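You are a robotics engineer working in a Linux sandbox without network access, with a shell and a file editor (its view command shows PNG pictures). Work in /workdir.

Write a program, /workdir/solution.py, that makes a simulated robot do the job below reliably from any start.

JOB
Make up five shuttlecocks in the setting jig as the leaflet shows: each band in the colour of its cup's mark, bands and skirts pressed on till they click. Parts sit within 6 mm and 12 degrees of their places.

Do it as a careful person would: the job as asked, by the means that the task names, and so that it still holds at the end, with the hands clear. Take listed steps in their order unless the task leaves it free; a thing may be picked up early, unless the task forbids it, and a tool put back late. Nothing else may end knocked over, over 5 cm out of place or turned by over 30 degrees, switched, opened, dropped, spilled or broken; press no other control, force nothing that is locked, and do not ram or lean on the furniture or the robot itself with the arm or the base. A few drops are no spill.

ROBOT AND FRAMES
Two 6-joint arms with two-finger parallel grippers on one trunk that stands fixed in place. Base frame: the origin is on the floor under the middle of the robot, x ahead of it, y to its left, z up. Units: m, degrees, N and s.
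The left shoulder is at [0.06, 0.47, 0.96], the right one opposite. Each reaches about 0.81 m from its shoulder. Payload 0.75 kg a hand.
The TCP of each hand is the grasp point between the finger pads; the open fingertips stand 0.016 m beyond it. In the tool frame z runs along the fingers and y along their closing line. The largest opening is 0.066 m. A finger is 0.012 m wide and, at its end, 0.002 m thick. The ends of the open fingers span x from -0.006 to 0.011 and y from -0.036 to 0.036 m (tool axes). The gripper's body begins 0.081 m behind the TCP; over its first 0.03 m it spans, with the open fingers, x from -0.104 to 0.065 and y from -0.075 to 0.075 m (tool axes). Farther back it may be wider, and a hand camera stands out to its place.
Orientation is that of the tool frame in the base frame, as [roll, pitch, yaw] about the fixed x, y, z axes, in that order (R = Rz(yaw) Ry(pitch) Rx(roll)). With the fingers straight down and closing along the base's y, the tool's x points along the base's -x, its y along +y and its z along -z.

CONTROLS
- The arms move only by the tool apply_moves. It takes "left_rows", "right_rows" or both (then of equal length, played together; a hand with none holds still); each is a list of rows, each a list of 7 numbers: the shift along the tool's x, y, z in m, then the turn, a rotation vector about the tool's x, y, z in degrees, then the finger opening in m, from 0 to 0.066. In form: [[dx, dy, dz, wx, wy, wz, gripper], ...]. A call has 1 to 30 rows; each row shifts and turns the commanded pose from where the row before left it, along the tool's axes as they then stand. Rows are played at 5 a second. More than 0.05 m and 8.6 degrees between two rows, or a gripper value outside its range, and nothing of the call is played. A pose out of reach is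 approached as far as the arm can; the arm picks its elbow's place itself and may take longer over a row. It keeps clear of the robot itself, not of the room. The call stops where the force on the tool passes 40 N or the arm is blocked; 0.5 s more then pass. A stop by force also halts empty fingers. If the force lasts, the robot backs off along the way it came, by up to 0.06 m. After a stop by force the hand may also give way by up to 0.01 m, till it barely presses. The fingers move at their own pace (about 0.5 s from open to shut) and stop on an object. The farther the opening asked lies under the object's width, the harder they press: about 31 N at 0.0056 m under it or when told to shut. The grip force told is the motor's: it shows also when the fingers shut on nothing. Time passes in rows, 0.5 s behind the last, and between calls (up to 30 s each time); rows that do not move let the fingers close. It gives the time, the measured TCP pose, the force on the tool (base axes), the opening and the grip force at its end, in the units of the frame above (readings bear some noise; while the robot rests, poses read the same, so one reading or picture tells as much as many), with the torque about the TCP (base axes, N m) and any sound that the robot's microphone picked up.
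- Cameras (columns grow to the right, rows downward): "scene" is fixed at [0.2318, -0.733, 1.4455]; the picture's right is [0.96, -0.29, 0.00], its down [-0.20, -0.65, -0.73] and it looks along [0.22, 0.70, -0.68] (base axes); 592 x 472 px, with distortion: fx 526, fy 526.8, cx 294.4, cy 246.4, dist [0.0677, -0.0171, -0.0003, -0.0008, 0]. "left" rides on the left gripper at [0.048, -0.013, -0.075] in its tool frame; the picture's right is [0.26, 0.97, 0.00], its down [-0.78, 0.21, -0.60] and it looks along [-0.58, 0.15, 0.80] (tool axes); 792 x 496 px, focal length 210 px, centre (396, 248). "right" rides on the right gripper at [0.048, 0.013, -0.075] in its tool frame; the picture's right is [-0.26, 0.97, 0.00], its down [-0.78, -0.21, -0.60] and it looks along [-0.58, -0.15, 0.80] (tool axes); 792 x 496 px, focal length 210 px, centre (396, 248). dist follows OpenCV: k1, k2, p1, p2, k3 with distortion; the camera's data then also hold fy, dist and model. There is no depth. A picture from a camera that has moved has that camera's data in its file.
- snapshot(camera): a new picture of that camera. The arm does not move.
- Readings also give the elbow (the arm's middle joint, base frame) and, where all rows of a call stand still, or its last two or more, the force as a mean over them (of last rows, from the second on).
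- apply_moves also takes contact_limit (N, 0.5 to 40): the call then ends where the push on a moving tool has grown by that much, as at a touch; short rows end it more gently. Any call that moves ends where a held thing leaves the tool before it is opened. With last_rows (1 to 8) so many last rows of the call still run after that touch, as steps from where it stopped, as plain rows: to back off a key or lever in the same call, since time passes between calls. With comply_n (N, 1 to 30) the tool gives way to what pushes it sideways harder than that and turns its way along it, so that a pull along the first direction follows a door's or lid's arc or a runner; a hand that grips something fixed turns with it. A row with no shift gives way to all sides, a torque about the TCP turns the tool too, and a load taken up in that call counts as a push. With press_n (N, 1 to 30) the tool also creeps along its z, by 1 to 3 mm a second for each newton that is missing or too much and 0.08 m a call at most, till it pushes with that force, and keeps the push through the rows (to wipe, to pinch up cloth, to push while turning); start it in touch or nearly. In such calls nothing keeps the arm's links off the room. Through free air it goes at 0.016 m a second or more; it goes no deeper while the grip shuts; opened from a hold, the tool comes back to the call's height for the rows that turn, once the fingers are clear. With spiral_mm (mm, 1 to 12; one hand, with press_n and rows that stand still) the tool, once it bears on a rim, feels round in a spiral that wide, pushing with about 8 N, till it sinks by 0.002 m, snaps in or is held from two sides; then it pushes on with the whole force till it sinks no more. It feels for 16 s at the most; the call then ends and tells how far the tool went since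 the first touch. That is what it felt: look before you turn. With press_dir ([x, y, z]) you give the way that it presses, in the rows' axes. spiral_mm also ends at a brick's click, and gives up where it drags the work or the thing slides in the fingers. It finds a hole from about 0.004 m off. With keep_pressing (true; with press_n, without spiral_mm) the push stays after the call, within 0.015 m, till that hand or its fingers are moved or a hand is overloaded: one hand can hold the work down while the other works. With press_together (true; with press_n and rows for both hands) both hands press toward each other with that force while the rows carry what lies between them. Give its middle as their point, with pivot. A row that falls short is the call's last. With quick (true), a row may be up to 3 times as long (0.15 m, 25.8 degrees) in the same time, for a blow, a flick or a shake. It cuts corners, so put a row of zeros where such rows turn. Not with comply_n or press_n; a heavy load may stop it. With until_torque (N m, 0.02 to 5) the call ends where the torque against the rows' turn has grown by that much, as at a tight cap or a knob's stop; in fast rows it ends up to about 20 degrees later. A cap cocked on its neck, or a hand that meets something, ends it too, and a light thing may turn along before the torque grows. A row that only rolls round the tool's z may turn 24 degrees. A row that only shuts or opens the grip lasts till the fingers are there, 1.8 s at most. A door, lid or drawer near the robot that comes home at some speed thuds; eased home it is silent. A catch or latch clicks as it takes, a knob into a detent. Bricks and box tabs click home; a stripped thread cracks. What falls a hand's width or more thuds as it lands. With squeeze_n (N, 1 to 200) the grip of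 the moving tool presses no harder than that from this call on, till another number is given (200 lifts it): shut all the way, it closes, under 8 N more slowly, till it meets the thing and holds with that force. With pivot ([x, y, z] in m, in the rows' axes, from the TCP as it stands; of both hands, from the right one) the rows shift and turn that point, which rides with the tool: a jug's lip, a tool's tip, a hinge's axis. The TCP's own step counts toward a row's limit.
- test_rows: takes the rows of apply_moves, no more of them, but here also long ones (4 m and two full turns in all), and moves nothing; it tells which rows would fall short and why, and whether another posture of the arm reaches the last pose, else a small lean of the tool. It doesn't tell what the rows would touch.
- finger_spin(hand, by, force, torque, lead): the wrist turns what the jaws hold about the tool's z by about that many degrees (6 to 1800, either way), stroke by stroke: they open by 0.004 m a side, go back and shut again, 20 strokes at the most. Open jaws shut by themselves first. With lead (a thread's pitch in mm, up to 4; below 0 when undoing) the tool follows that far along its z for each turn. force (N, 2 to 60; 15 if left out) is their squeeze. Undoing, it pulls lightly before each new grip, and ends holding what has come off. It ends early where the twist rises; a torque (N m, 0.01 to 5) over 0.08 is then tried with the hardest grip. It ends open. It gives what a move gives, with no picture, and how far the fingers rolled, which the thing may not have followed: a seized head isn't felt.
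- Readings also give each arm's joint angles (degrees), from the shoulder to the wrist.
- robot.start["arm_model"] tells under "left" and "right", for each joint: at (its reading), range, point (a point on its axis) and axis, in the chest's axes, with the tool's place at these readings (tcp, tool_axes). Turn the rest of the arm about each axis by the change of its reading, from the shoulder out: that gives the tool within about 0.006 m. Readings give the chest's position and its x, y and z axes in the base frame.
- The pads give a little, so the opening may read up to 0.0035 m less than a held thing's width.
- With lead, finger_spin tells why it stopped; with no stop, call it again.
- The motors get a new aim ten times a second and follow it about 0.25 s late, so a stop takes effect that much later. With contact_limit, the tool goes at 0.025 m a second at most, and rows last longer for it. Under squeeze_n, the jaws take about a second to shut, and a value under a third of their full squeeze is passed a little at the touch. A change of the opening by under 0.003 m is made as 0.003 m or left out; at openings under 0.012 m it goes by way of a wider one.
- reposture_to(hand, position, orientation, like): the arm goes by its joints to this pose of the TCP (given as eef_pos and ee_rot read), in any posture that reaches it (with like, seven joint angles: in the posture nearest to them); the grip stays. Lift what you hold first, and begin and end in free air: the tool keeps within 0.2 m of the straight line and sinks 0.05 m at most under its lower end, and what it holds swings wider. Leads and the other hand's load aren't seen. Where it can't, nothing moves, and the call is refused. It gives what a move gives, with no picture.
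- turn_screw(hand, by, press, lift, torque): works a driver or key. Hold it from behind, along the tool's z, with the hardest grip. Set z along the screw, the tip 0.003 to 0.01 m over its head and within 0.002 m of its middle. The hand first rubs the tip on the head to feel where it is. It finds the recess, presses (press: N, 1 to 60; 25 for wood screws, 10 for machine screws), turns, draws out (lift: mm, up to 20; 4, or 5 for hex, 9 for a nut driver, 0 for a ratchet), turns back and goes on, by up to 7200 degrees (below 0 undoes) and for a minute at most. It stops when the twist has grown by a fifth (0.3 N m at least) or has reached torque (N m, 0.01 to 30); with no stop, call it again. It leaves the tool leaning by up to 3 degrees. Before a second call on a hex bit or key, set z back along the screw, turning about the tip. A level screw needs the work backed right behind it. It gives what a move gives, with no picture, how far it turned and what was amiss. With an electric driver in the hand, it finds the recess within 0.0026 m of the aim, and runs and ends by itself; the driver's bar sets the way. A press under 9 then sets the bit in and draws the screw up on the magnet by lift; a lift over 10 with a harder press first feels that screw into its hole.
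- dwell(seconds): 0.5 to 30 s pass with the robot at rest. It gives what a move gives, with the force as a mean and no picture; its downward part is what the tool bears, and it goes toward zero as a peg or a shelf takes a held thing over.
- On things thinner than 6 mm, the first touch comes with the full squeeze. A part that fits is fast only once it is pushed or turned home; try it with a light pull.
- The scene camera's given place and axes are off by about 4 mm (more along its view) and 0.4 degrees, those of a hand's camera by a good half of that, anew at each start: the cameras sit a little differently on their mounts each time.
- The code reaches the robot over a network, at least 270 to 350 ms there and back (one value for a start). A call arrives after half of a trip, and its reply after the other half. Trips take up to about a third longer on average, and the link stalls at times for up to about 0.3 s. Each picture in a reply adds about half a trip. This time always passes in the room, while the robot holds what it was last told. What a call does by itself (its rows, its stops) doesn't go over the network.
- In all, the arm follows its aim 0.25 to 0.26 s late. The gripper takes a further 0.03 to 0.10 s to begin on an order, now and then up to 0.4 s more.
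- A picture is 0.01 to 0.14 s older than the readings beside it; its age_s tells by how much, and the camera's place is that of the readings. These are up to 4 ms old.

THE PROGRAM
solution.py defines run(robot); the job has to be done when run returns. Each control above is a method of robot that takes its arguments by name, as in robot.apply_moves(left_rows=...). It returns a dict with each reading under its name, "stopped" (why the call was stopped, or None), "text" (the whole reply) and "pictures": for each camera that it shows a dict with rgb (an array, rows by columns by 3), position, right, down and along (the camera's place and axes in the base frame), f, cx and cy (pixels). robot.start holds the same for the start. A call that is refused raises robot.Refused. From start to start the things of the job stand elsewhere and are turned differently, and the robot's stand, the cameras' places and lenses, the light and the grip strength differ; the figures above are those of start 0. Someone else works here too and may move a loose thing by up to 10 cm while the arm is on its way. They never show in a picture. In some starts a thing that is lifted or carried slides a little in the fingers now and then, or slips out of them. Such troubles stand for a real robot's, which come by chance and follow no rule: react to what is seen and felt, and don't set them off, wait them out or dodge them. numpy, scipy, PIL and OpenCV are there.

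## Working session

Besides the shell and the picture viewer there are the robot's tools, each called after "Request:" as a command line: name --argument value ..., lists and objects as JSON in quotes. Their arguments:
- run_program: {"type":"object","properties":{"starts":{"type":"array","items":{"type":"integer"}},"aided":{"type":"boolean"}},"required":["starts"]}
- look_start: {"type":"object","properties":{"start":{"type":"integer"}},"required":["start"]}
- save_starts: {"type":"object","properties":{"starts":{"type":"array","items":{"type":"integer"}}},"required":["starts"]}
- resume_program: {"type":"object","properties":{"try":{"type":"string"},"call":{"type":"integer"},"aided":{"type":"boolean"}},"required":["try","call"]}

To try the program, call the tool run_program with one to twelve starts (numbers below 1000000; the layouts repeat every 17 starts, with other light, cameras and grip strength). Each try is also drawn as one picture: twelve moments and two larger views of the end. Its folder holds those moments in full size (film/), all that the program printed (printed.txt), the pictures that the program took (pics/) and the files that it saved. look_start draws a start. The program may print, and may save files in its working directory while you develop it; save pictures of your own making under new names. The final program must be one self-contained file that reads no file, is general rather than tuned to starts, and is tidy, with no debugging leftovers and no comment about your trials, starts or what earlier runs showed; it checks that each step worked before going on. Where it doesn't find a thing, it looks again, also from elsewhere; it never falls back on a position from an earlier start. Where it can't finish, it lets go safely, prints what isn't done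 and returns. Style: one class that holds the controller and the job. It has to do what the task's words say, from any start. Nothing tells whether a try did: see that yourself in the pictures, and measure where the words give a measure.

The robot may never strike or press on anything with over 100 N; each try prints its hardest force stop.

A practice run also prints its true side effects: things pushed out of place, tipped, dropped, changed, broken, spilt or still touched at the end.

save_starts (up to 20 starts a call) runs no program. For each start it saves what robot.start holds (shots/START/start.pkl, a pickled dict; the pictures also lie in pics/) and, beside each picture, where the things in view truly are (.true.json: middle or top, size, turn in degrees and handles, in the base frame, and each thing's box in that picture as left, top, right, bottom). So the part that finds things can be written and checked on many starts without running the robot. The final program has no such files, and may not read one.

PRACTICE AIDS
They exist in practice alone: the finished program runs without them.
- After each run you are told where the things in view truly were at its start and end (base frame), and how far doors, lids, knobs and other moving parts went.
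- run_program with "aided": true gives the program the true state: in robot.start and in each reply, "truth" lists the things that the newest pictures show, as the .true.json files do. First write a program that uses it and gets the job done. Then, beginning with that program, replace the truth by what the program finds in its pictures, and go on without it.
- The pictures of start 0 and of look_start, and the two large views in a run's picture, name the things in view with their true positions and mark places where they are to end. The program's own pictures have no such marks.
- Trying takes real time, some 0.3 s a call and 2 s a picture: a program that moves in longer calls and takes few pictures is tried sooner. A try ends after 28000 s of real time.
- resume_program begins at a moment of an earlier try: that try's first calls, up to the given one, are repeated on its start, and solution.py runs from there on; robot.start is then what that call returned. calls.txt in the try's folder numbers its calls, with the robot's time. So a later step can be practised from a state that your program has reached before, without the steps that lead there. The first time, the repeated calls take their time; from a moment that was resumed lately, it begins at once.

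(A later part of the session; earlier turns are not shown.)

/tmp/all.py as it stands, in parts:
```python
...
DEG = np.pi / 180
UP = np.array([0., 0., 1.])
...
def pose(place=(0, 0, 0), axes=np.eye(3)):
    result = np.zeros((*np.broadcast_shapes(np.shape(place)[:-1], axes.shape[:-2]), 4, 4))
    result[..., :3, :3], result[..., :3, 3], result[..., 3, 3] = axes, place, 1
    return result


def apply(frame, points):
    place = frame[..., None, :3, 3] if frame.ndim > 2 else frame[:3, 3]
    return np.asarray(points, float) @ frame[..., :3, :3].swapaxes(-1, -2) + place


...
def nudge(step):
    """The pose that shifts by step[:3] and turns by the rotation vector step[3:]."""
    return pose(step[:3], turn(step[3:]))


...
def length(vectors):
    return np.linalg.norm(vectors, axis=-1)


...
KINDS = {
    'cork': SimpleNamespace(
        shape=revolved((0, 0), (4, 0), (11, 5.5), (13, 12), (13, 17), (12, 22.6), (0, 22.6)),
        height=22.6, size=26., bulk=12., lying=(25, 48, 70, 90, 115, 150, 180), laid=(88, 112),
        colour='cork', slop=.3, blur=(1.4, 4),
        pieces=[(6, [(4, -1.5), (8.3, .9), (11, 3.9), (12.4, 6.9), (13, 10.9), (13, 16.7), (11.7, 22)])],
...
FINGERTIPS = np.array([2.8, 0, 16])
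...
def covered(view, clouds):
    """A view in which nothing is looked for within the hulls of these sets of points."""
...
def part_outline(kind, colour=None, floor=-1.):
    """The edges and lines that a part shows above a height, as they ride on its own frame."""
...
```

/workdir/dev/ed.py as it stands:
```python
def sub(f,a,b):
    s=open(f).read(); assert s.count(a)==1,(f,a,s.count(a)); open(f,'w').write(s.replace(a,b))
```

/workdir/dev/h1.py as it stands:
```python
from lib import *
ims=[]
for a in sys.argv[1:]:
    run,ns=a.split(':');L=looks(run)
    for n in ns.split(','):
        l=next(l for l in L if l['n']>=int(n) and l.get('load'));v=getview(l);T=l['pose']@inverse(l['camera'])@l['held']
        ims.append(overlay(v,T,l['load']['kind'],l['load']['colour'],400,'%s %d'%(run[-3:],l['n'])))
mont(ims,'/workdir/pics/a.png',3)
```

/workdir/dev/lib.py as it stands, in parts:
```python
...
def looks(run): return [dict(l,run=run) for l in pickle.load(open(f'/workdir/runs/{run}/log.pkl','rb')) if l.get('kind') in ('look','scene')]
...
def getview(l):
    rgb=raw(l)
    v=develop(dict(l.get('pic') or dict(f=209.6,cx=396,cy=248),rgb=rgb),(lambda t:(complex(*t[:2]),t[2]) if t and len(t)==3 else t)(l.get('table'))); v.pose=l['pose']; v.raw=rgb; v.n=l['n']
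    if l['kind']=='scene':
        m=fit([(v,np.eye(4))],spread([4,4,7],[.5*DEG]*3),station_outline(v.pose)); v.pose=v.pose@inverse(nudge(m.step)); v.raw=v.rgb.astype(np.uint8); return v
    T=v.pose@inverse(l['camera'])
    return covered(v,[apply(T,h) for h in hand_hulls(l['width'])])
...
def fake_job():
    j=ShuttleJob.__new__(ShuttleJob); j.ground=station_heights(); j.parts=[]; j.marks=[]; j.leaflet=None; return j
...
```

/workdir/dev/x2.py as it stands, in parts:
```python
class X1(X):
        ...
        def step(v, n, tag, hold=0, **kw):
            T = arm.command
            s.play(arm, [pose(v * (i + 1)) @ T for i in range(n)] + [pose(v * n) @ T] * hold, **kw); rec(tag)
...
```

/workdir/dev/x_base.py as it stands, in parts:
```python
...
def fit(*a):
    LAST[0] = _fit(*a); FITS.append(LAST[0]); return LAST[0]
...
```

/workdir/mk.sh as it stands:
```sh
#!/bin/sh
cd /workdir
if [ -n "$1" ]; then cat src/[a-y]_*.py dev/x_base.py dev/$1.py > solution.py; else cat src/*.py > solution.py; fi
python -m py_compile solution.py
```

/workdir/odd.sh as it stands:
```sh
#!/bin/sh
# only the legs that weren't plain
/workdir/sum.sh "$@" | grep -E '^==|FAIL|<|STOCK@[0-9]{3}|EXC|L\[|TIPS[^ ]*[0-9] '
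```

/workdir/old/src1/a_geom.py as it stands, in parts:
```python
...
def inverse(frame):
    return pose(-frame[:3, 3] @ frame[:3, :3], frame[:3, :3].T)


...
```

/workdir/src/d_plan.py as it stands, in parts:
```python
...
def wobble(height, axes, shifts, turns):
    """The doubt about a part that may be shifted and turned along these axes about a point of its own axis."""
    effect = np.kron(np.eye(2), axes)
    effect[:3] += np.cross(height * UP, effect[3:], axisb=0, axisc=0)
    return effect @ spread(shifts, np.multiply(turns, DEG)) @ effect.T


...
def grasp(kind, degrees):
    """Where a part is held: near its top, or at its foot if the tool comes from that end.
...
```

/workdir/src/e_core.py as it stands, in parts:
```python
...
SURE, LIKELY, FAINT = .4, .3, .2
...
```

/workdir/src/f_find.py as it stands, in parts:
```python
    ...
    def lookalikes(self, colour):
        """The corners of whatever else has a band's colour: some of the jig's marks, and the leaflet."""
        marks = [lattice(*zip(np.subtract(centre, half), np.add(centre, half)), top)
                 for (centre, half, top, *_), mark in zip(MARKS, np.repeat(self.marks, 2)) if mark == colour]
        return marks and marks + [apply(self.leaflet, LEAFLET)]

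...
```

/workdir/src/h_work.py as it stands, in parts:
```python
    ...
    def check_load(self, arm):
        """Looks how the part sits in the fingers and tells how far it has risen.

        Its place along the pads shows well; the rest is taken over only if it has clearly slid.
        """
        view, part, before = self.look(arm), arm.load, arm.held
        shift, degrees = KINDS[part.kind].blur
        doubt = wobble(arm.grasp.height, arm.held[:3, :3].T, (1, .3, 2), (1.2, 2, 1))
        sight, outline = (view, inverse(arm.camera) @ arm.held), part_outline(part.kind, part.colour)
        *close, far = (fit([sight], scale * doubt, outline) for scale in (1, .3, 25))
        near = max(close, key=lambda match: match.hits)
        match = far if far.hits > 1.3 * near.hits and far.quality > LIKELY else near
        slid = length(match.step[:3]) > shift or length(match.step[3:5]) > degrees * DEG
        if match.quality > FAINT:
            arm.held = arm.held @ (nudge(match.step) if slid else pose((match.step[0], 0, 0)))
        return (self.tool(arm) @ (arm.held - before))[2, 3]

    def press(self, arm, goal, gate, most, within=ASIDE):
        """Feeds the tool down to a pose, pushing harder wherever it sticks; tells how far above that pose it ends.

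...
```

```bash
cd /workdir/dev && cat lib.py && cat h2.py && export OMP_NUM_THREADS=1 && python h1.py 036_start234:481 038_start234:459
```

```text
import pickle,glob,time,sys,json,os
_src=''.join(open(f).read() for f in sorted(glob.glob('/workdir/src/[a-y]_*.py')));open('/tmp/all.py','w').write(_src);exec(compile(_src,'/tmp/all.py','exec'))
sys.path.insert(0,'/workdir/dev'); from mont import mont
from PIL import Image
np.set_printoptions(suppress=True,linewidth=250,precision=2)
def looks(run): return [dict(l,run=run) for l in pickle.load(open(f'/workdir/runs/{run}/log.pkl','rb')) if l.get('kind') in ('look','scene')]
import functools
@functools.lru_cache(None)
def picmap(run):
    ns=[int(x.split()[0]) for x in open(f'/workdir/runs/{run}/calls.txt') if 'snapshot' in x]
    fs=sorted((f for f in glob.glob(f'/workdir/runs/{run}/pics/*.png') if not os.path.basename(f).startswith('000')),key=lambda f:int(os.path.basename(f).split('_')[0]))
    return dict(zip(ns,fs))
def raw(l):
    f=glob.glob(f"/workdir/runs/{l['run']}/p{l['n']:04d}.*") or [picmap(l['run'])[l['n']]]
    return np.array(Image.open(f[0]).convert('RGB'))
def getview(l):
    rgb=raw(l)
    v=develop(dict(l.get('pic') or dict(f=209.6,cx=396,cy=248),rgb=rgb),(lambda t:(complex(*t[:2]),t[2]) if t and len(t)==3 else t)(l.get('table'))); v.pose=l['pose']; v.raw=rgb; v.n=l['n']
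    if l['kind']=='scene':
        m=fit([(v,np.eye(4))],spread([4,4,7],[.5*DEG]*3),station_outline(v.pose)); v.pose=v.pose@inverse(nudge(m.step)); v.raw=v.rgb.astype(np.uint8); return v
    T=v.pose@inverse(l['camera'])
    return covered(v,[apply(T,h) for h in hand_hulls(l['width'])])
def side_view(v,xy,zr=(-5,35),hw=22,res=.1):
    "resample on the vertical plane through xy facing the camera"
    e=v.pose[:3,3];d=unit(np.r_[xy-e[:2],0]);t=np.cross(d,UP)
    Z,U=np.mgrid[zr[1]:zr[0]:-res,-hw:hw:res]
    P=np.r_[xy,0]+U[...,None]*t+Z[...,None]*UP
    uv=project(v,apply(inverse(v.pose),P)).astype(np.float32)
    return cv2.remap(v.raw,uv,None,cv2.INTER_CUBIC)
def gaze(v,p,half=25,size=380,gamma=.7):
    "virtual camera looking at p; returns image and projector"
    e=v.pose[:3,3];z=unit(p-e);x=unit(np.cross(z,UP));y=np.cross(z,x);k=size/2/half*length(p-e)
    B,A=np.mgrid[:size,:size]-(size-1)/2
    P=e+100*(z+A[...,None]/k*x+B[...,None]/k*y)
    im=cv2.remap(v.raw,project(v,apply(inverse(v.pose),P)).astype(np.float32),None,cv2.INTER_CUBIC)
    im=(255*(im/255)**gamma).astype(np.uint8)
    def pr(Q):
        Q=Q-e; return np.stack([Q@x/(Q@z),Q@y/(Q@z)],-1)*k+(size-1)/2
    return im,pr
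def ring(r,z,n=48): a=np.arange(n)*2*np.pi/n; return np.c_[r*np.cos(a),r*np.sin(a),np.full(n,z)]
def dots(im,uv,c=(255,0,0),r=1):
    for u in uv: cv2.circle(im,tuple(int(round(x*8)) for x in np.clip(u,-5000,5000)),int(r*8),c,-1,cv2.LINE_AA,3)

def overlay(v,T,kind,colour=None,size=260,text=''):
    im,pr=gaze(v,apply(T,(0,0,KINDS[kind].height/2)),22 if kind in('cork','band') else 50,size)
    e=part_outline(kind,colour)(v,inverse(v.pose)@T)
    if len(e.pixels)>4:
        off,found=find_edges(v,e,2);P=apply(T,e.points);good=found&(abs(off)<1.5*e.sigma)
        dots(im,pr(P[good]),(255,255,0),.8);dots(im,pr(P[~good]),(255,0,255),.8)
    cv2.putText(im,text,(3,13),0,.42,(255,255,0)); return im
ORG={0:(385,0),11:(385,0),3:(435,50),7:(435,50),13:(435,50),16:(435,50),6:(335,-100)}
def origin(n): return np.array([*ORG.get(n%17,(335,-50)),740.])
def scene(n):
    p=pickle.load(open(f'/workdir/shots/{n}/start.pkl','rb'))['pictures']['scene'];v=develop(p)
    v.pose=pose(np.array(p['position'])*1000-origin(n),np.array([p[a] for a in('right','down','along')]).T);v.raw=v.rgb.astype(np.uint8);return v

def fake_job():
    j=ShuttleJob.__new__(ShuttleJob); j.ground=station_heights(); j.parts=[]; j.marks=[]; j.leaflet=None; return j
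def truth_parts(truth,n):
    return [(t['name'],np.array(t['centre'])*1000-origin(n),t.get('tilt',0)) for t in truth or [] if any(k in t['name'] for k in KINDS) and 'centre' in t and 'tray' not in t['name']]
def start_of(run): return int(run.split('start')[1])

def centre(p): return apply(p.pose,KINDS[p.kind].height/2*UP)
def surveyed(run):
    L=looks(run); return L[[l['kind'] for l in L].index('look'):]

def job_at(run,n):
    "the job as it stood at the first look from call n on"
    L=looks(run);l=next(l for l in L if l['n']>=n and l['kind']=='look');j=fake_job();j.failures=[];j.station=l['station'];j.marks=['green','blue','red','blue','green']
    j.arms=[SimpleNamespace(name=k,errors=[x for x in L if x.get('hand')==k and x['n']<=l['n']][-1]['errors']) for k in SHOULDER]
    j.find_surroundings([getview(x) for x in surveyed(run) if x['n']<=34]);j.parts=[SimpleNamespace(**p) for p in l['parts']];return j
def brief(T): return '%s/%.0f'%(T[:3,3].round(1),tilt_of(T)/DEG)

def job_log(run,n):
    "the job as it stood at the first look from call n on, without pictures"
    L=looks(run);l=next(l for l in L if l['n']>=n and l['kind']=='look');j=fake_job();j.failures=[];j.station=l['station'];j.marks=['green','blue','red','blue','green']
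    j.arms=[SimpleNamespace(name=k,load=None,errors=[x for x in L if x.get('hand')==k and x['n']<=l['n']][-1]['errors']) for k in SHOULDER]
    x,y,_=np.moveaxis(apply(inverse(l['leaflet']),GROUND),-1,0);j.leaflet=l['leaflet']
    j.ground=np.maximum(station_heights(),np.clip(1.74*(x+8),0,262)*(abs(y)<222)*(x<220)).astype(np.float32)
    j.parts=[SimpleNamespace(**p) for p in l['parts']];return j
import glob,re,numpy as np,sys
out=[]
for f in sorted(sum([glob.glob('/workdir/runs/%s*/log.txt'%r) for r in sys.argv[1:]],[])):
    kind=None;P=None;seq=[]
    for l in open(f):
        l=re.sub(r'\s+',' ',l).replace('[ ','[')
        m=re.match(r'\[(\d+)\] PICK (left|right) (\w+).*grasp (\d+)',l)
        if m:
            if seq: out.append((g,seq))
            kind=m.group(3);g=int(m.group(4));P=None;seq=[]
        m=re.match(r'\[\d+\] PRESS \d+ calls above (\S+)',l)
        if m and kind=='skirt': P=float(m.group(1))
        m=re.match(r'\[\d+\] LOAD \[(.*?)\]',l)
        if m and P is not None: seq.append(round(P+float(m.group(1).split()[2]),1));P=None
print('single',sorted(s[0] for g,s in out if len(s)==1))
print('multi',[(g,s) for g,s in out if len(s)>1])
```

View /workdir/pics/a.png

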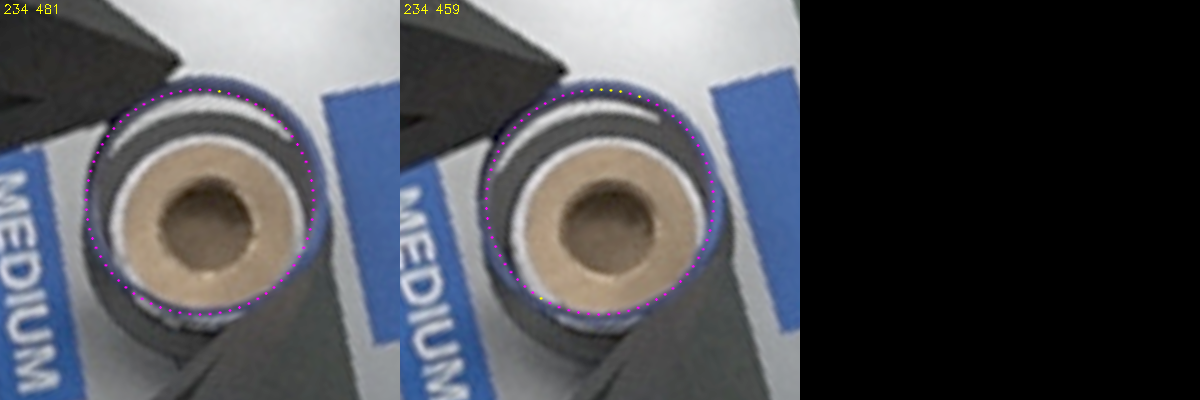

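```bash
cd /workdir/dev && cat > h6.py <<'E'
from lib import *
j=fake_job();j.marks=['green','blue','red','blue','green']
for r in sorted(sum([glob.glob('/workdir/runs/%s*/log.pkl'%a) for a in sys.argv[1:]],[])):
    run=r.split('/')[-2]
    for l in looks(run):
        if not(l.get('load') and l['load']['kind']=='band' and 'put' in l['tag']): continue
        j.leaflet=l['leaflet'];v=getview(l);held=l['held'];out=[]
        for view in (v,covered(v,j.lookalikes(l['load']['colour']))):
            doubt=wobble(4.3,held[:3,:3].T,(1,.3,2),(1.2,2,1));o=part_outline('band',l['load']['colour'])
            *close,far=(fit([(view,inverse(l['camera'])@held)],s*doubt,o) for s in(1,.3,25))
            near=max(close,key=lambda m:m.hits)
            usefar=far.hits>1.3*near.hits and far.quality>LIKELY
            m=far if usefar else near
            slid=length(m.step[:3])>3.5 or length(m.step[3:5])>12*DEG
            out.append('n %.2f/%2d x%5.1f f %.2f/%2d %s %s'%(near.quality,near.hits,near.step[0],far.quality,far.hits,'FAR' if usefar else '   ',('SLID %s %s'%(m.step[:3].round(),(m.step[3:5]/DEG).round())) if slid else '    '))
        print(run,l['n'],l['load']['colour'][0],' | '.join(out),flush=True)
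E
export OMP_NUM_THREADS=1; (python h6.py 033 035 037 > /tmp/h6a.txt &  python h6.py 034 036 038 > /tmp/h6b.txt; wait); cat /tmp/h6a.txt /tmp/h6b.txt | wc -l; cat /tmp/h6a.txt /tmp/h6b.txt | grep -E 'FAR|SLID|n 0\.[012]'
```

```text
352
033_start169 572 g n 0.71/45 x -0.6 f 0.71/44          | n 0.68/34 x -0.4 f 0.65/31     SLID [-0.  0. -4.] [ 1. -1.]
033_start169 586 g n 0.74/46 x -0.5 f 0.76/47          | n 0.66/33 x -0.0 f 0.67/32     SLID [-0.  0. -4.] [ 1. -2.]
033_start169 611 g n 0.75/48 x  0.2 f 0.71/47     SLID [ 0.  0. -5.] [2. 2.] | n 0.44/24 x -0.6 f 0.45/24         
033_start176 444 r n 0.45/26 x  0.7 f 0.44/28     SLID [ 1. -0. -5.] [1. 5.] | n 0.53/21 x -0.0 f 0.53/21         
033_start176 477 b n 0.50/31 x  0.1 f 0.57/34     SLID [ 0. -0. -4.] [1. 4.] | n 0.54/22 x -0.7 f 0.55/22         
033_start187 486 g n 0.61/36 x -0.7 f 0.62/36     SLID [-1. -0. -4.] [1. 4.] | n 0.65/24 x -1.0 f 0.63/24         
035_start203 711 b n 0.14/ 8 x -0.1 f 0.14/ 8          | n 0.11/ 6 x -0.1 f 0.13/ 7         
035_start203 723 b n 0.12/ 7 x  0.2 f 0.08/ 5          | n 0.10/ 6 x  0.1 f 0.09/ 5         
035_start211 985 b n 0.26/16 x -1.3 f 0.28/17          | n 0.26/16 x -1.3 f 0.28/17         
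035_start211 1057 b n 0.19/12 x -1.0 f 0.15/ 9          | n 0.23/14 x -0.9 f 0.23/15         
035_start211 1288 b n 0.18/11 x -1.1 f 0.43/27 FAR SLID [  1.   4. -14.] [  9. -13.] | n 0.20/12 x -1.1 f 0.42/20 FAR SLID [  1.   2. -17.] [ 3. -8.]
035_start211 1553 b n 0.10/ 6 x  2.8 f 0.18/12     SLID [3. 0. 3.] [ 0. -0.] | n 0.09/ 6 x -2.2 f 0.49/30 FAR SLID [ -1.   2. -23.] [ 2. -5.]
035_start211 1558 b n 0.08/ 5 x -0.5 f 0.52/30 FAR SLID [ 4. -1. 18.] [-4. 15.] | n 0.08/ 5 x -0.5 f 0.52/30 FAR SLID [ 4. -1. 18.] [-4. 15.]
037_start203 355 r n 0.64/38 x  0.3 f 0.64/37          | n 0.52/23 x  0.7 f 0.65/50 FAR SLID [ 4. -2. -7.] [ 2. 20.]
037_start203 689 r n 0.54/33 x -1.6 f 0.58/35          | n 0.00/ 0 x  0.0 f 0.00/ 0         
037_start203 872 r n 0.23/15 x -1.6 f 0.28/19          | n 0.23/15 x -1.6 f 0.28/19         
037_start234 404 b n 0.15/ 9 x  4.7 f 0.12/ 8     SLID [5. 0. 4.] [ 0. -1.] | n 0.10/ 6 x -1.3 f 0.47/29 FAR SLID [ -0.   2. -18.] [2. 5.]
037_start234 585 b n 0.18/11 x -0.4 f 0.13/10          | n 0.19/10 x -0.4 f 0.18/ 9         
037_start237 364 r n 0.73/44 x -0.7 f 0.70/42          | n 0.67/29 x  0.1 f 0.85/55 FAR SLID [  9.   1. -10.] [ 4. 19.]
034_start180 510 b n 0.51/34 x  0.6 f 0.54/37     SLID [ 1.  0. -7.] [2. 9.] | n 0.50/19 x -0.4 f 0.50/21         
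034_start182 559 b n 0.50/35 x  0.5 f 0.56/40     SLID [ 1. -0. -7.] [2. 9.] | n 0.49/19 x -0.4 f 0.49/28 FAR SLID [  1.  -1. -15.] [ 6. 24.]
034_start184 476 b n 0.52/35 x -0.0 f 0.54/37     SLID [-0. -0. -7.] [1. 8.] | n 0.53/21 x -0.8 f 0.60/33 FAR SLID [  1.  -2. -17.] [ 1. 21.]
036_start217 429 b n 0.19/12 x  0.9 f 0.11/ 8     SLID [  1.   1. -11.] [ 2. -3.] | n 0.17/11 x  1.3 f 0.41/26 FAR SLID [  0.   2. -15.] [1. 2.]
036_start234 481 b n 0.23/14 x -2.0 f 0.17/11          | n 0.22/13 x -2.1 f 0.19/10         
036_start234 485 b n 0.08/ 5 x -0.7 f 0.71/41 FAR SLID [ 2. -2. 17.] [-4. 15.] | n 0.08/ 5 x -0.7 f 0.71/41 FAR SLID [ 2. -2. 17.] [-4. 15.]
036_start234 552 b n 0.76/44 x  1.8 f 0.72/43     SLID [ 2.  0. -0.] [ 0. 14.] | n 0.55/26 x  1.1 f 0.60/33     SLID [ 1.  0. -0.] [ 1. 13.]
036_start237 602 b n 0.20/12 x -1.0 f 0.20/12          | n 0.22/13 x -1.0 f 0.20/12         
036_start237 712 b n 0.79/52 x  1.3 f 0.77/53     SLID [ 1.  0. -4.] [ 1. -2.] | n 0.74/43 x  1.3 f 0.73/43     SLID [ 1.  0. -4.] [ 1. -2.]
038_start203 352 r n 0.71/42 x -0.2 f 0.71/39          | n 0.62/24 x  0.5 f 0.55/42 FAR SLID [ 4.  0. -8.] [ 2. 20.]
038_start234 459 b n 0.18/11 x -1.0 f 0.17/ 9          | n 0.20/12 x -1.1 f 0.06/ 3         
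038_start251 473 b n 0.11/ 7 x -2.2 f 0.28/15     SLID [-2.  0. -5.] [ 0. -1.] | n 0.12/ 8 x -2.0 f 0.25/19     SLID [-2.  0. -5.] [ 0. -1.]
```

```bash
cd /workdir/dev && cp -r ../src ../old/src_038 && PYTHONPATH=. python - <<'E'
from ed import sub
sub('../src/h_work.py','''        Its place along the pads shows well; the rest is taken over only if it has clearly slid.
''','''        Its place along the pads shows well; the rest is taken over only if it has clearly slid, and not past the tips.
''')
sub('../src/h_work.py','''        if match.quality > FAINT:
            arm.held = arm.held @ (nudge(match.step) if slid else pose((match.step[0], 0, 0)))
''','''        held = arm.held @ (nudge(match.step) if slid else pose((match.step[0], 0, 0)))
        past_tips = apply(held, arm.grasp.height * UP)[2] - FINGERTIPS[2]
        if match.quality > FAINT and past_tips < KINDS[part.kind].height / 10:
            arm.held = held
''')
E
cd .. && ./mk.sh x6 && awk 'length>120' src/*.py; python -c "
for n in range(252,300): print(n,n%17,end=' | ')"
```

```text
252 14 | 253 15 | 254 16 | 255 0 | 256 1 | 257 2 | 258 3 | 259 4 | 260 5 | 261 6 | 262 7 | 263 8 | 264 9 | 265 10 | 266 11 | 267 12 | 268 13 | 269 14 | 270 15 | 271 16 | 272 0 | 273 1 | 274 2 | 275 3 | 276 4 | 277 5 | 278 6 | 279 7 | 280 8 | 281 9 | 282 10 | 283 11 | 284 12 | 285 13 | 286 14 | 287 15 | 288 16 | 289 0 | 290 1 | 291 2 | 292 3 | 293 4 | 294 5 | 295 6 | 296 7 | 297 8 | 298 9 | 299 10 | 
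```

Request:
run_program --starts '[254,255,256,258,261,262,263,268]'

```text
start 254: the program ran to its end; ended at 2486 s after 990 calls; force stops 0; side effects: none; picture: runs/039_start254/film.png
truly, at the start (base frame, m): blank cork middle [0.437, 0.279, 0.763], turned -173.0 degrees; setting cone middle [0.583, -0.367, 0.775], turned -59.0 degrees; blank cork middle [0.435, 0.218, 0.757], turned -90.0 degrees; setting cone middle [0.489, -0.016, 0.775], turned 92.0 degrees; blank cork middle [0.435, 0.17, 0.757], turned -90.0 degrees; setting cone middle [0.665, -0.076, 0.775], turned -167.0 degrees; blank cork middle [0.435, 0.122, 0.757], turned -90.0 degrees; setting cone middle [0.688, -0.367, 0.775], turned -131.0 degrees; blank cork middle [0.435, 0.074, 0.757], turned -90.0 degrees; setting cone middle [0.587, -0.23, 0.775], turned -128.0 degrees; green speed band middle [0.435, -0.12, 0.759], turned 90.0 degrees; glued skirt middle [0.5, 0.358, 0.781], turned 90.0 degrees; blue speed band middle [0.435, -0.024, 0.759], turned 90.0 degrees; glued skirt middle [0.59, 0.358, 0.781], turned 90.0 degrees; red speed band middle [0.435, -0.216, 0.759], turned 90.0 degrees; glued skirt middle [0.455, 0.442, 0.781], turned 90.0 degrees
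truly, at the end (base frame, m): setting cone middle [0.565, 0.07, 0.817], turned -11.0 degrees; setting cone middle [0.565, 0.238, 0.816], turned 120.0 degrees; setting cone middle [0.565, -0.098, 0.816], turned -60.0 degrees; setting cone middle [0.565, -0.014, 0.817], turned -107.0 degrees; setting cone middle [0.565, 0.154, 0.817], turned -92.0 degrees; green speed band middle [0.565, -0.098, 0.768], turned 80.0 degrees; glued skirt middle [0.565, 0.154, 0.799], turned 102.0 degrees; blue speed band middle [0.565, 0.154, 0.768], turned 171.0 degrees; glued skirt middle [0.565, 0.07, 0.799], turned 64.0 degrees; red speed band middle [0.565, 0.07, 0.768], turned 113.0 degrees; glued skirt middle [0.565, 0.238, 0.799], turned 68.0 degrees; blue speed band middle [0.565, -0.014, 0.768], turned 31.0 degrees; glued skirt middle [0.565, -0.098, 0.799], turned 127.0 degrees; green speed band middle [0.565, 0.238, 0.768], turned 138.0 degrees; glued skirt middle [0.565, -0.014, 0.799], turned -2.0 degrees; used frame middle [0.486, -0.513, 0.757], turned 70.0 degrees
All five shuttlecocks are made up.
calls 990 clock 2485.5 cpu 96 real 2998 MB 354

start 255: the program ran to its end; ended at 2377 s after 952 calls; force stops 0; side effects: none; picture: runs/039_start255/film.png
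truly, at the start (base frame, m): blank cork middle [0.385, 0.216, 0.757], turned -90.0 degrees; setting cone middle [0.596, -0.178, 0.775], turned 155.0 degrees; blank cork middle [0.385, 0.168, 0.757], turned -90.0 degrees; setting cone middle [0.568, -0.29, 0.775], turned -10.0 degrees; blank cork middle [0.385, 0.12, 0.757], turned -90.0 degrees; setting cone middle [0.45, -0.42, 0.775], turned -102.0 degrees; blank cork middle [0.385, 0.072, 0.757], turned -90.0 degrees; setting cone middle [0.446, -0.029, 0.775], turned -48.0 degrees; blank cork middle [0.385, 0.024, 0.757], turned -90.0 degrees; setting cone middle [0.497, -0.321, 0.775], turned -50.0 degrees; green speed band middle [0.385, -0.17, 0.759], turned 90.0 degrees; glued skirt middle [0.478, 0.265, 0.76], turned 47.0 degrees; blue speed band middle [0.385, -0.074, 0.759], turned 90.0 degrees; glued skirt middle [0.54, 0.308, 0.781], turned 90.0 degrees; red speed band middle [0.385, -0.266, 0.759], turned 90.0 degrees; glued skirt middle [0.405, 0.392, 0.781], turned 90.0 degrees
truly, at the end (base frame, m): setting cone middle [0.515, 0.02, 0.816], turned 131.0 degrees; setting cone middle [0.515, -0.064, 0.816], turned 18.0 degrees; setting cone middle [0.515, -0.148, 0.817], turned -78.0 degrees; setting cone middle [0.515, 0.188, 0.816], turned -36.0 degrees; setting cone middle [0.515, 0.104, 0.816], turned -26.0 degrees; glued skirt middle [0.515, -0.064, 0.799], turned 174.0 degrees; blue speed band middle [0.515, 0.104, 0.768], turned 173.0 degrees; glued skirt middle [0.515, 0.02, 0.799], turned 78.0 degrees; red speed band middle [0.515, 0.02, 0.768], turned 31.0 degrees; glued skirt middle [0.515, 0.104, 0.799], turned 41.0 degrees; glued skirt middle [0.515, 0.188, 0.799], turned 62.0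 degrees; green speed band middle [0.515, 0.188, 0.768], turned 102.0 degrees; glued skirt middle [0.515, -0.148, 0.799], turned 38.0 degrees; used frame middle [0.436, -0.563, 0.757], turned 70.0 degrees; used cork middle [0.427, -0.588, 0.753], turned 70.0 degrees; used cork middle [0.545, -0.518, 0.753], turned -55.0 degrees
All five shuttlecocks are made up.
calls 952 clock 2377.2 cpu 106 real 2695 MB 357

start 256: the program ran to its end; ended at 2435 s after 987 calls; force stops 0; side effects: none; picture: runs/039_start256/film.png
truly, at the start (base frame, m): blank cork middle [0.335, 0.166, 0.757], turned -90.0 degrees; setting cone middle [0.591, -0.209, 0.775], turned -96.0 degrees; blank cork middle [0.335, 0.118, 0.757], turned -90.0 degrees; setting cone middle [0.392, -0.291, 0.775], turned -61.0 degrees; blank cork middle [0.335, 0.07, 0.757], turned -90.0 degrees; setting cone middle [0.562, -0.405, 0.775], turned 138.0 degrees; blank cork middle [0.335, 0.022, 0.757], turned -90.0 degrees; setting cone middle [0.585, -0.108, 0.775], turned 31.0 degrees; blank cork middle [0.335, -0.026, 0.757], turned -90.0 degrees; setting cone middle [0.622, -0.308, 0.775], turned -14.0 degrees; green speed band middle [0.335, -0.22, 0.759], turned 90.0 degrees; glued skirt middle [0.4, 0.258, 0.781], turned 90.0 degrees; blue speed band middle [0.335, -0.124, 0.759], turned 90.0 degrees; glued skirt middle [0.49, 0.258, 0.781], turned 90.0 degrees; red speed band middle [0.335, -0.316, 0.759], turned 90.0 degrees; glued skirt middle [0.355, 0.342, 0.781], turned 90.0 degrees
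truly, at the end (base frame, m): setting cone middle [0.465, 0.054, 0.817], turned -84.0 degrees; setting cone middle [0.465, 0.138, 0.816], turned -12.0 degrees; setting cone middle [0.465, -0.03, 0.817], turned 167.0 degrees; setting cone middle [0.465, -0.198, 0.816], turned 107.0 degrees; setting cone middle [0.465, -0.114, 0.817], turned 22.0 degrees; green speed band middle [0.465, -0.198, 0.768], turned 78.0 degrees; glued skirt middle [0.465, 0.054, 0.799], turned 63.0 degrees; blue speed band middle [0.465, 0.054, 0.768], turned -172.0 degrees; glued skirt middle [0.465, -0.114, 0.799], turned 102.0 degrees; red speed band middle [0.465, -0.03, 0.768], turned 103.0 degrees; glued skirt middle [0.465, 0.138, 0.799], turned 69.0 degrees; blue speed band middle [0.465, -0.114, 0.768], turned 96.0 degrees; glued skirt middle [0.465, -0.03, 0.799], turned 78.0 degrees; green speed band middle [0.465, 0.138, 0.768], turned 57.0 degrees; glued skirt middle [0.465, -0.198, 0.799], turned 40.0 degrees; red tape gun middle [0.464, 0.534, 0.769], turned 10.0 degrees
All five shuttlecocks are made up.
calls 987 clock 2435.3 cpu 92 real 2794 MB 353

start 258: the program ran to its end; ended at 3042 s after 1151 calls; force stops 1, the hardest at 40 N; side effects: none; picture: runs/039_start258/film.png
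truly, at the start (base frame, m): blank cork middle [0.435, 0.266, 0.757], turned -90.0 degrees; setting cone middle [0.669, 0.176, 0.775], turned 62.0 degrees; blank cork middle [0.435, 0.218, 0.757], turned -90.0 degrees; setting cone middle [0.377, -0.277, 0.775], turned 101.0 degrees; blank cork middle [0.435, 0.17, 0.757], turned -90.0 degrees; setting cone middle [0.663, -0.051, 0.775], turned 115.0 degrees; blank cork middle [0.435, 0.122, 0.757], turned -90.0 degrees; setting cone middle [0.692, -0.276, 0.775], turned 158.0 degrees; blank cork middle [0.435, 0.074, 0.757], turned -90.0 degrees; setting cone middle [0.45, -0.324, 0.775], turned -146.0 degrees; green speed band middle [0.435, -0.12, 0.759], turned 90.0 degrees; glued skirt middle [0.5, 0.358, 0.781], turned 90.0 degrees; blue speed band middle [0.435, -0.024, 0.759], turned 90.0 degrees; glued skirt middle [0.59, 0.358, 0.781], turned 90.0 degrees; red speed band middle [0.435, -0.216, 0.759], turned 90.0 degrees; glued skirt middle [0.455, 0.442, 0.781], turned 90.0 degrees
truly, at the end (base frame, m): setting cone middle [0.566, 0.238, 0.817], turned 62.0 degrees; setting cone middle [0.565, -0.098, 0.816], turned 115.0 degrees; setting cone middle [0.565, -0.014, 0.816], turned 92.0 degrees; setting cone middle [0.565, 0.07, 0.817], turned -142.0 degrees; setting cone middle [0.565, 0.154, 0.817], turned -110.0 degrees; green speed band middle [0.565, -0.098, 0.768], turned 75.0 degrees; glued skirt middle [0.565, 0.07, 0.799], turned 82.0 degrees; glued skirt middle [0.565, -0.014, 0.799], turned 160.0 degrees; red speed band middle [0.565, 0.07, 0.768], turned 93.0 degrees; glued skirt middle [0.565, 0.238, 0.799], turned 66.0 degrees; blue speed band middle [0.565, -0.014, 0.768], turned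 150.0 degrees; glued skirt middle [0.565, 0.154, 0.799], turned -126.0 degrees; green speed band middle [0.565, 0.238, 0.768], turned 150.0 degrees; glued skirt middle [0.565, -0.098, 0.799], turned 95.0 degrees; used frame middle [0.486, -0.513, 0.757], turned 70.0 degrees; used cork middle [0.477, -0.538, 0.753], turned 70.0 degrees
All five shuttlecocks are made up.
calls 1151 clock 3041.7 cpu 198 real 3609 MB 356

start 261: the program ran to its end; ended at 2369 s after 934 calls; force stops 1, the hardest at 40 N; side effects: none; picture: runs/039_start261/film.png
truly, at the start (base frame, m): blank cork middle [0.335, 0.116, 0.757], turned -90.0 degrees; setting cone middle [0.281, -0.227, 0.775], turned -133.0 degrees; blank cork middle [0.335, 0.068, 0.757], turned -90.0 degrees; setting cone middle [0.552, -0.266, 0.775], turned -66.0 degrees; blank cork middle [0.335, 0.02, 0.757], turned -90.0 degrees; setting cone middle [0.42, -0.323, 0.775], turned -157.0 degrees; blank cork middle [0.335, -0.028, 0.757], turned -90.0 degrees; setting cone middle [0.57, -0.087, 0.775], turned 148.0 degrees; blank cork middle [0.335, -0.076, 0.757], turned -90.0 degrees; setting cone middle [0.331, -0.504, 0.775], turned 104.0 degrees; green speed band middle [0.335, -0.27, 0.759], turned 90.0 degrees; glued skirt middle [0.4, 0.208, 0.781], turned 90.0 degrees; blue speed band middle [0.335, -0.174, 0.759], turned 90.0 degrees; glued skirt middle [0.49, 0.208, 0.781], turned 90.0 degrees; red speed band middle [0.335, -0.366, 0.759], turned 90.0 degrees; glued skirt middle [0.355, 0.292, 0.781], turned 90.0 degrees
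truly, at the end (base frame, m): setting cone middle [0.465, -0.08, 0.817], turned -133.0 degrees; setting cone middle [0.465, 0.004, 0.816], turned -18.0 degrees; setting cone middle [0.465, -0.164, 0.817], turned -145.0 degrees; setting cone middle [0.465, 0.089, 0.817], turned 150.0 degrees; setting cone middle [0.465, -0.248, 0.817], turned 140.0 degrees; green speed band middle [0.465, -0.248, 0.768], turned 77.0 degrees; glued skirt middle [0.465, 0.004, 0.799], turned 49.0 degrees; blue speed band middle [0.465, 0.004, 0.768], turned 67.0 degrees; glued skirt middle [0.465, -0.164, 0.799], turned 0.0 degrees; red speed band middle [0.465, -0.08, 0.768], turned 86.0 degrees; glued skirt middle [0.465, 0.089, 0.799], turned 83.0 degrees; blue speed band middle [0.465, -0.164, 0.768], turned 102.0 degrees; glued skirt middle [0.465, -0.08, 0.799], turned -11.0 degrees; green speed band middle [0.465, 0.088, 0.768], turned 66.0 degrees; glued skirt middle [0.465, -0.248, 0.799], turned 1.0 degrees; red tape gun middle [0.464, 0.484, 0.769], turned 10.0 degrees
All five shuttlecocks are made up.
calls 934 clock 2369.1 cpu 158 real 2793 MB 358

start 262: the program ran to its end; ended at 2658 s after 1048 calls; force stops 0; side effects: none; picture: runs/039_start262/film.png
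truly, at the start (base frame, m): blank cork middle [0.435, 0.266, 0.757], turned -90.0 degrees; setting cone middle [0.376, 0.033, 0.775], turned -13.0 degrees; blank cork middle [0.435, 0.218, 0.757], turned -90.0 degrees; setting cone middle [0.598, -0.274, 0.775], turned -154.0 degrees; blank cork middle [0.435, 0.17, 0.757], turned -90.0 degrees; setting cone middle [0.695, -0.171, 0.775], turned -97.0 degrees; blank cork middle [0.435, 0.122, 0.757], turned -90.0 degrees; setting cone middle [0.606, -0.173, 0.775], turned -11.0 degrees; blank cork middle [0.435, 0.074, 0.759], turned -177.0 degrees; setting cone middle [0.51, -0.152, 0.775], turned 100.0 degrees; green speed band middle [0.435, -0.12, 0.759], turned 90.0 degrees; glued skirt middle [0.5, 0.358, 0.781], turned 90.0 degrees; blue speed band middle [0.435, -0.024, 0.759], turned 90.0 degrees; glued skirt middle [0.59, 0.358, 0.781], turned 90.0 degrees; red speed band middle [0.435, -0.216, 0.759], turned 90.0 degrees; glued skirt middle [0.455, 0.442, 0.781], turned 90.0 degrees
truly, at the end (base frame, m): setting cone middle [0.565, 0.238, 0.817], turned 11.0 degrees; setting cone middle [0.565, 0.07, 0.817], turned -58.0 degrees; setting cone middle [0.565, -0.098, 0.817], turned -96.0 degrees; setting cone middle [0.565, -0.014, 0.816], turned -11.0 degrees; setting cone middle [0.565, 0.154, 0.816], turned 123.0 degrees; green speed band middle [0.565, -0.098, 0.768], turned 92.0 degrees; glued skirt middle [0.565, -0.098, 0.799], turned -25.0 degrees; blue speed band middle [0.565, 0.154, 0.768], turned 161.0 degrees; glued skirt middle [0.565, 0.154, 0.799], turned 100.0 degrees; glued skirt middle [0.565, 0.238, 0.799], turned 66.0 degrees; glued skirt middle [0.565, -0.014, 0.799],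 turned 131.0 degrees; green speed band middle [0.565, 0.238, 0.768], turned 122.0 degrees; glued skirt middle [0.565, 0.07, 0.799], turned 66.0 degrees; used frame middle [0.486, -0.513, 0.757], turned 70.0 degrees; used cork middle [0.477, -0.538, 0.753], turned 70.0 degrees; used cork middle [0.595, -0.468, 0.753], turned -55.0 degrees
All five shuttlecocks are made up.
calls 1048 clock 2658.1 cpu 108 real 3189 MB 359

start 263: the program ran to its end; ended at 2079 s after 852 calls; force stops 0; side effects: none; picture: runs/039_start263/film.png
truly, at the start (base frame, m): blank cork middle [0.335, 0.166, 0.757], turned -90.0 degrees; setting cone middle [0.419, -0.378, 0.775], turned -89.0 degrees; blank cork middle [0.335, 0.118, 0.757], turned -90.0 degrees; setting cone middle [0.295, -0.371, 0.775], turned -168.0 degrees; blank cork middle [0.336, 0.072, 0.758], turned -104.0 degrees; setting cone middle [0.276, -0.292, 0.775], turned -120.0 degrees; blank cork middle [0.335, 0.022, 0.757], turned -90.0 degrees; setting cone middle [0.495, -0.304, 0.775], turned 169.0 degrees; blank cork middle [0.335, -0.026, 0.757], turned -90.0 degrees; setting cone middle [0.717, -0.415, 0.775], turned 83.0 degrees; green speed band middle [0.335, -0.22, 0.759], turned 90.0 degrees; glued skirt middle [0.4, 0.258, 0.781], turned 90.0 degrees; blue speed band middle [0.335, -0.124, 0.759], turned 90.0 degrees; glued skirt middle [0.49, 0.258, 0.781], turned 90.0 degrees; red speed band middle [0.335, -0.316, 0.759], turned 90.0 degrees; glued skirt middle [0.355, 0.342, 0.781], turned 90.0 degrees
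truly, at the end (base frame, m): setting cone middle [0.465, -0.03, 0.817], turned -53.0 degrees; setting cone middle [0.465, -0.198, 0.816], turned -156.0 degrees; setting cone middle [0.465, -0.114, 0.817], turned -108.0 degrees; setting cone middle [0.465, 0.138, 0.816], turned -132.0 degrees; setting cone middle [0.465, 0.054, 0.816], turned 131.0 degrees; green speed band middle [0.465, -0.198, 0.768], turned 79.0 degrees; glued skirt middle [0.465, 0.054, 0.799], turned 64.0 degrees; blue speed band middle [0.465, 0.054, 0.768], turned 173.0 degrees; glued skirt middle [0.465, -0.03, 0.799], turned 70.0 degrees; red speed band middle [0.465, -0.03, 0.768], turned 126.0 degrees; glued skirt middle [0.465, 0.138, 0.799], turned 85.0 degrees; blue speed band middle [0.465, -0.114, 0.768], turned 103.0 degrees; glued skirt middle [0.465, -0.114, 0.799], turned 152.0 degrees; green speed band middle [0.465, 0.138, 0.768], turned 77.0 degrees; glued skirt middle [0.465, -0.198, 0.799], turned 45.0 degrees; red tape gun middle [0.464, 0.534, 0.769], turned 10.0 degrees
All five shuttlecocks are made up.
calls 852 clock 2078.8 cpu 83 real 2267 MB 353

start 268: the program ran to its end; ended at 2627 s after 1031 calls; force stops 0; side effects: none; picture: runs/039_start268/film.png
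truly, at the start (base frame, m): blank cork middle [0.434, 0.279, 0.763], turned 32.0 degrees; setting cone middle [0.675, -0.302, 0.775], turned 64.0 degrees; blank cork middle [0.435, 0.218, 0.757], turned -90.0 degrees; setting cone middle [0.68, -0.107, 0.775], turned -76.0 degrees; blank cork middle [0.435, 0.17, 0.757], turned -90.0 degrees; setting cone middle [0.563, -0.18, 0.775], turned -37.0 degrees; blank cork middle [0.435, 0.122, 0.757], turned -90.0 degrees; setting cone middle [0.505, -0.069, 0.775], turned -140.0 degrees; blank cork middle [0.435, 0.074, 0.757], turned -90.0 degrees; setting cone middle [0.553, -0.309, 0.775], turned -8.0 degrees; green speed band middle [0.435, -0.12, 0.759], turned 90.0 degrees; glued skirt middle [0.5, 0.358, 0.781], turned 90.0 degrees; blue speed band middle [0.435, -0.024, 0.759], turned 90.0 degrees; glued skirt middle [0.59, 0.358, 0.781], turned 90.0 degrees; red speed band middle [0.435, -0.216, 0.759], turned 90.0 degrees; glued skirt middle [0.455, 0.442, 0.781], turned 90.0 degrees
truly, at the end (base frame, m): setting cone middle [0.565, -0.098, 0.816], turned 87.0 degrees; setting cone middle [0.565, -0.014, 0.816], turned -40.0 degrees; setting cone middle [0.565, 0.154, 0.816], turned -1.0 degrees; setting cone middle [0.565, 0.238, 0.817], turned -105.0 degrees; setting cone middle [0.565, 0.07, 0.816], turned 41.0 degrees; glued skirt middle [0.565, -0.098, 0.799], turned -55.0 degrees; glued skirt middle [0.565, 0.154, 0.799], turned 97.0 degrees; glued skirt middle [0.565, 0.238, 0.799], turned 65.0 degrees; glued skirt middle [0.565, -0.014, 0.799], turned 132.0 degrees; green speed band middle [0.565, 0.238, 0.768], turned 143.0 degrees; glued skirt middle [0.565, 0.07, 0.799], turned 64.0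 degrees; used frame middle [0.486, -0.513, 0.757], turned 70.0 degrees; used cork middle [0.477, -0.538, 0.753], turned 70.0 degrees; used cork middle [0.595, -0.468, 0.753], turned -55.0 degrees; used cork middle [0.452, -0.617, 0.753], turned -70.0 degrees; used frame middle [0.61, -0.489, 0.757], turned -55.0 degrees
All five shuttlecocks are made up.
calls 1031 clock 2626.3 cpu 127 real 3034 MB 356
```

```bash
cd /workdir; cat od3.sh; for r in runs/039_*; do echo $r $(grep -c 'heard: snap' $r/log.txt); done; W=220 ./od3.sh $(ls runs | grep ^039)
```

```text
#!/bin/sh
# odd events, listing in each stock only what is new
/workdir/odd.sh "$@" | python -c "
import sys,re,os
seen=[]
def f(m):
    global seen
    k=m.group(1);p=[int(x) for x in m.group(2).split()]+[int(m.group(3))//4]
    old=any(k==a and max(abs(x-y) for x,y in zip(p,b))<=3 for a,b in seen);seen.append((k,p))
    return '' if old else m.group(0)
for l in sys.stdin:
    if l.startswith('=='): seen=[]
    l=re.sub(r' ?\((\w+), \[([-\d ]+)\]/(\d+),[^)]*\)',f,l.rstrip())
    for a,b in ((r' L\[[^]]*\] \[[^]]*\]',''),(r' ?missing \[\] ?',' '),('true ',''),(r' in row \d+ of \d+\]',''),(r'stopped in row \d+ \(\w+ hand\): ',''),(r'the force on the tool passed its limit at (\d+ N)[^>]*',r'\1'),(r' w[\d.]+ (T[^ ]* [^ ]* [^ ]* )?SLID( T[^]]*\]/\d+)?',' SLID'),(r', \)',')'),(r' w[\d.]+( T\[[^]]*\]/\d+)?',''),('STOCK','S'),(r\"missing \[\('(\w+)', [^]]*\]\",r'no-\1'),(' +',' ')): l=re.sub(a,b,l)
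    print(l[:int(os.environ.get('W',400))])
"
runs/039_start254 10
runs/039_start255 10
runs/039_start256 10
runs/039_start258 10
runs/039_start261 10
runs/039_start262 10
runs/039_start263 10
runs/039_start268 10
== 039_start254
== 039_start255
464 R band green [0 -170 16] g8 >4 q0.7 P4.8/3 q0.6 P-0.4/9! ok
756 R cone [183 -290 0] g15 FAILED S@786 
== 039_start256
354 L band blue [0 -74 16] g27 >1 q0.7 P4.0/3 q0.6 P3.6/3 q0.7 P1.9/9! ok
446 R band blue [0 -218 16] g8 >3 P-0.1/27 ok TIPS5.5/3 TIPS0.5/15! R8 ok
831 R cone [251 -58 0] g33 FAILED S@861 
== 039_start258
325 R cork [132 -60 8]/11 g27 FAILED S@368 (cork, [130 -64 8]/0)
610 L skirt [110 392 7] g40 >[130 -64 25] q0.1 P-0.5/3 q0.2 SLID FAILED S@675 (skirt, [97 47 13]/75)
675 R skirt [97 47 13]/75 g40 <694 40 N> FAILED S@733 (skirt, [96 57 13]/75)
== 039_start261
305 R cork [0 168 6] g15 <315 40 N> FAILED S@345 
402 R band red [0 -266 16] g8 >2 <412 the held thing left the tool]> FAILED S@446 (band, [158 -46 8]/0)
== 039_start262
220 L cork [0 72 6] g21 >2 q0.8 SLID P2.9/3 q0.9 P3.0/3 q0.9 P2.7/3 q0.9 SLID P1.8/3 ok
498 R band blue [0 -218 16] g33 >3 P0.7/27 ok TIPS1.5/3 TIPS-0.6/15! R33 ok
873 L cone [56 -50 0] g21 FAILED S@903 
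== 039_start263
== 039_start268
545 R skirt [130 -64 25] g33 FAILED S@584 (skirt, [130 -64 25]/0)
672 L skirt [110 392 7] g40 >3 q0.4 SLID P4.6/3 q0.4 SLID q0.5 P-0.0/3 q0.4 SLID ok TIPS4.4/12! L40 ok
```

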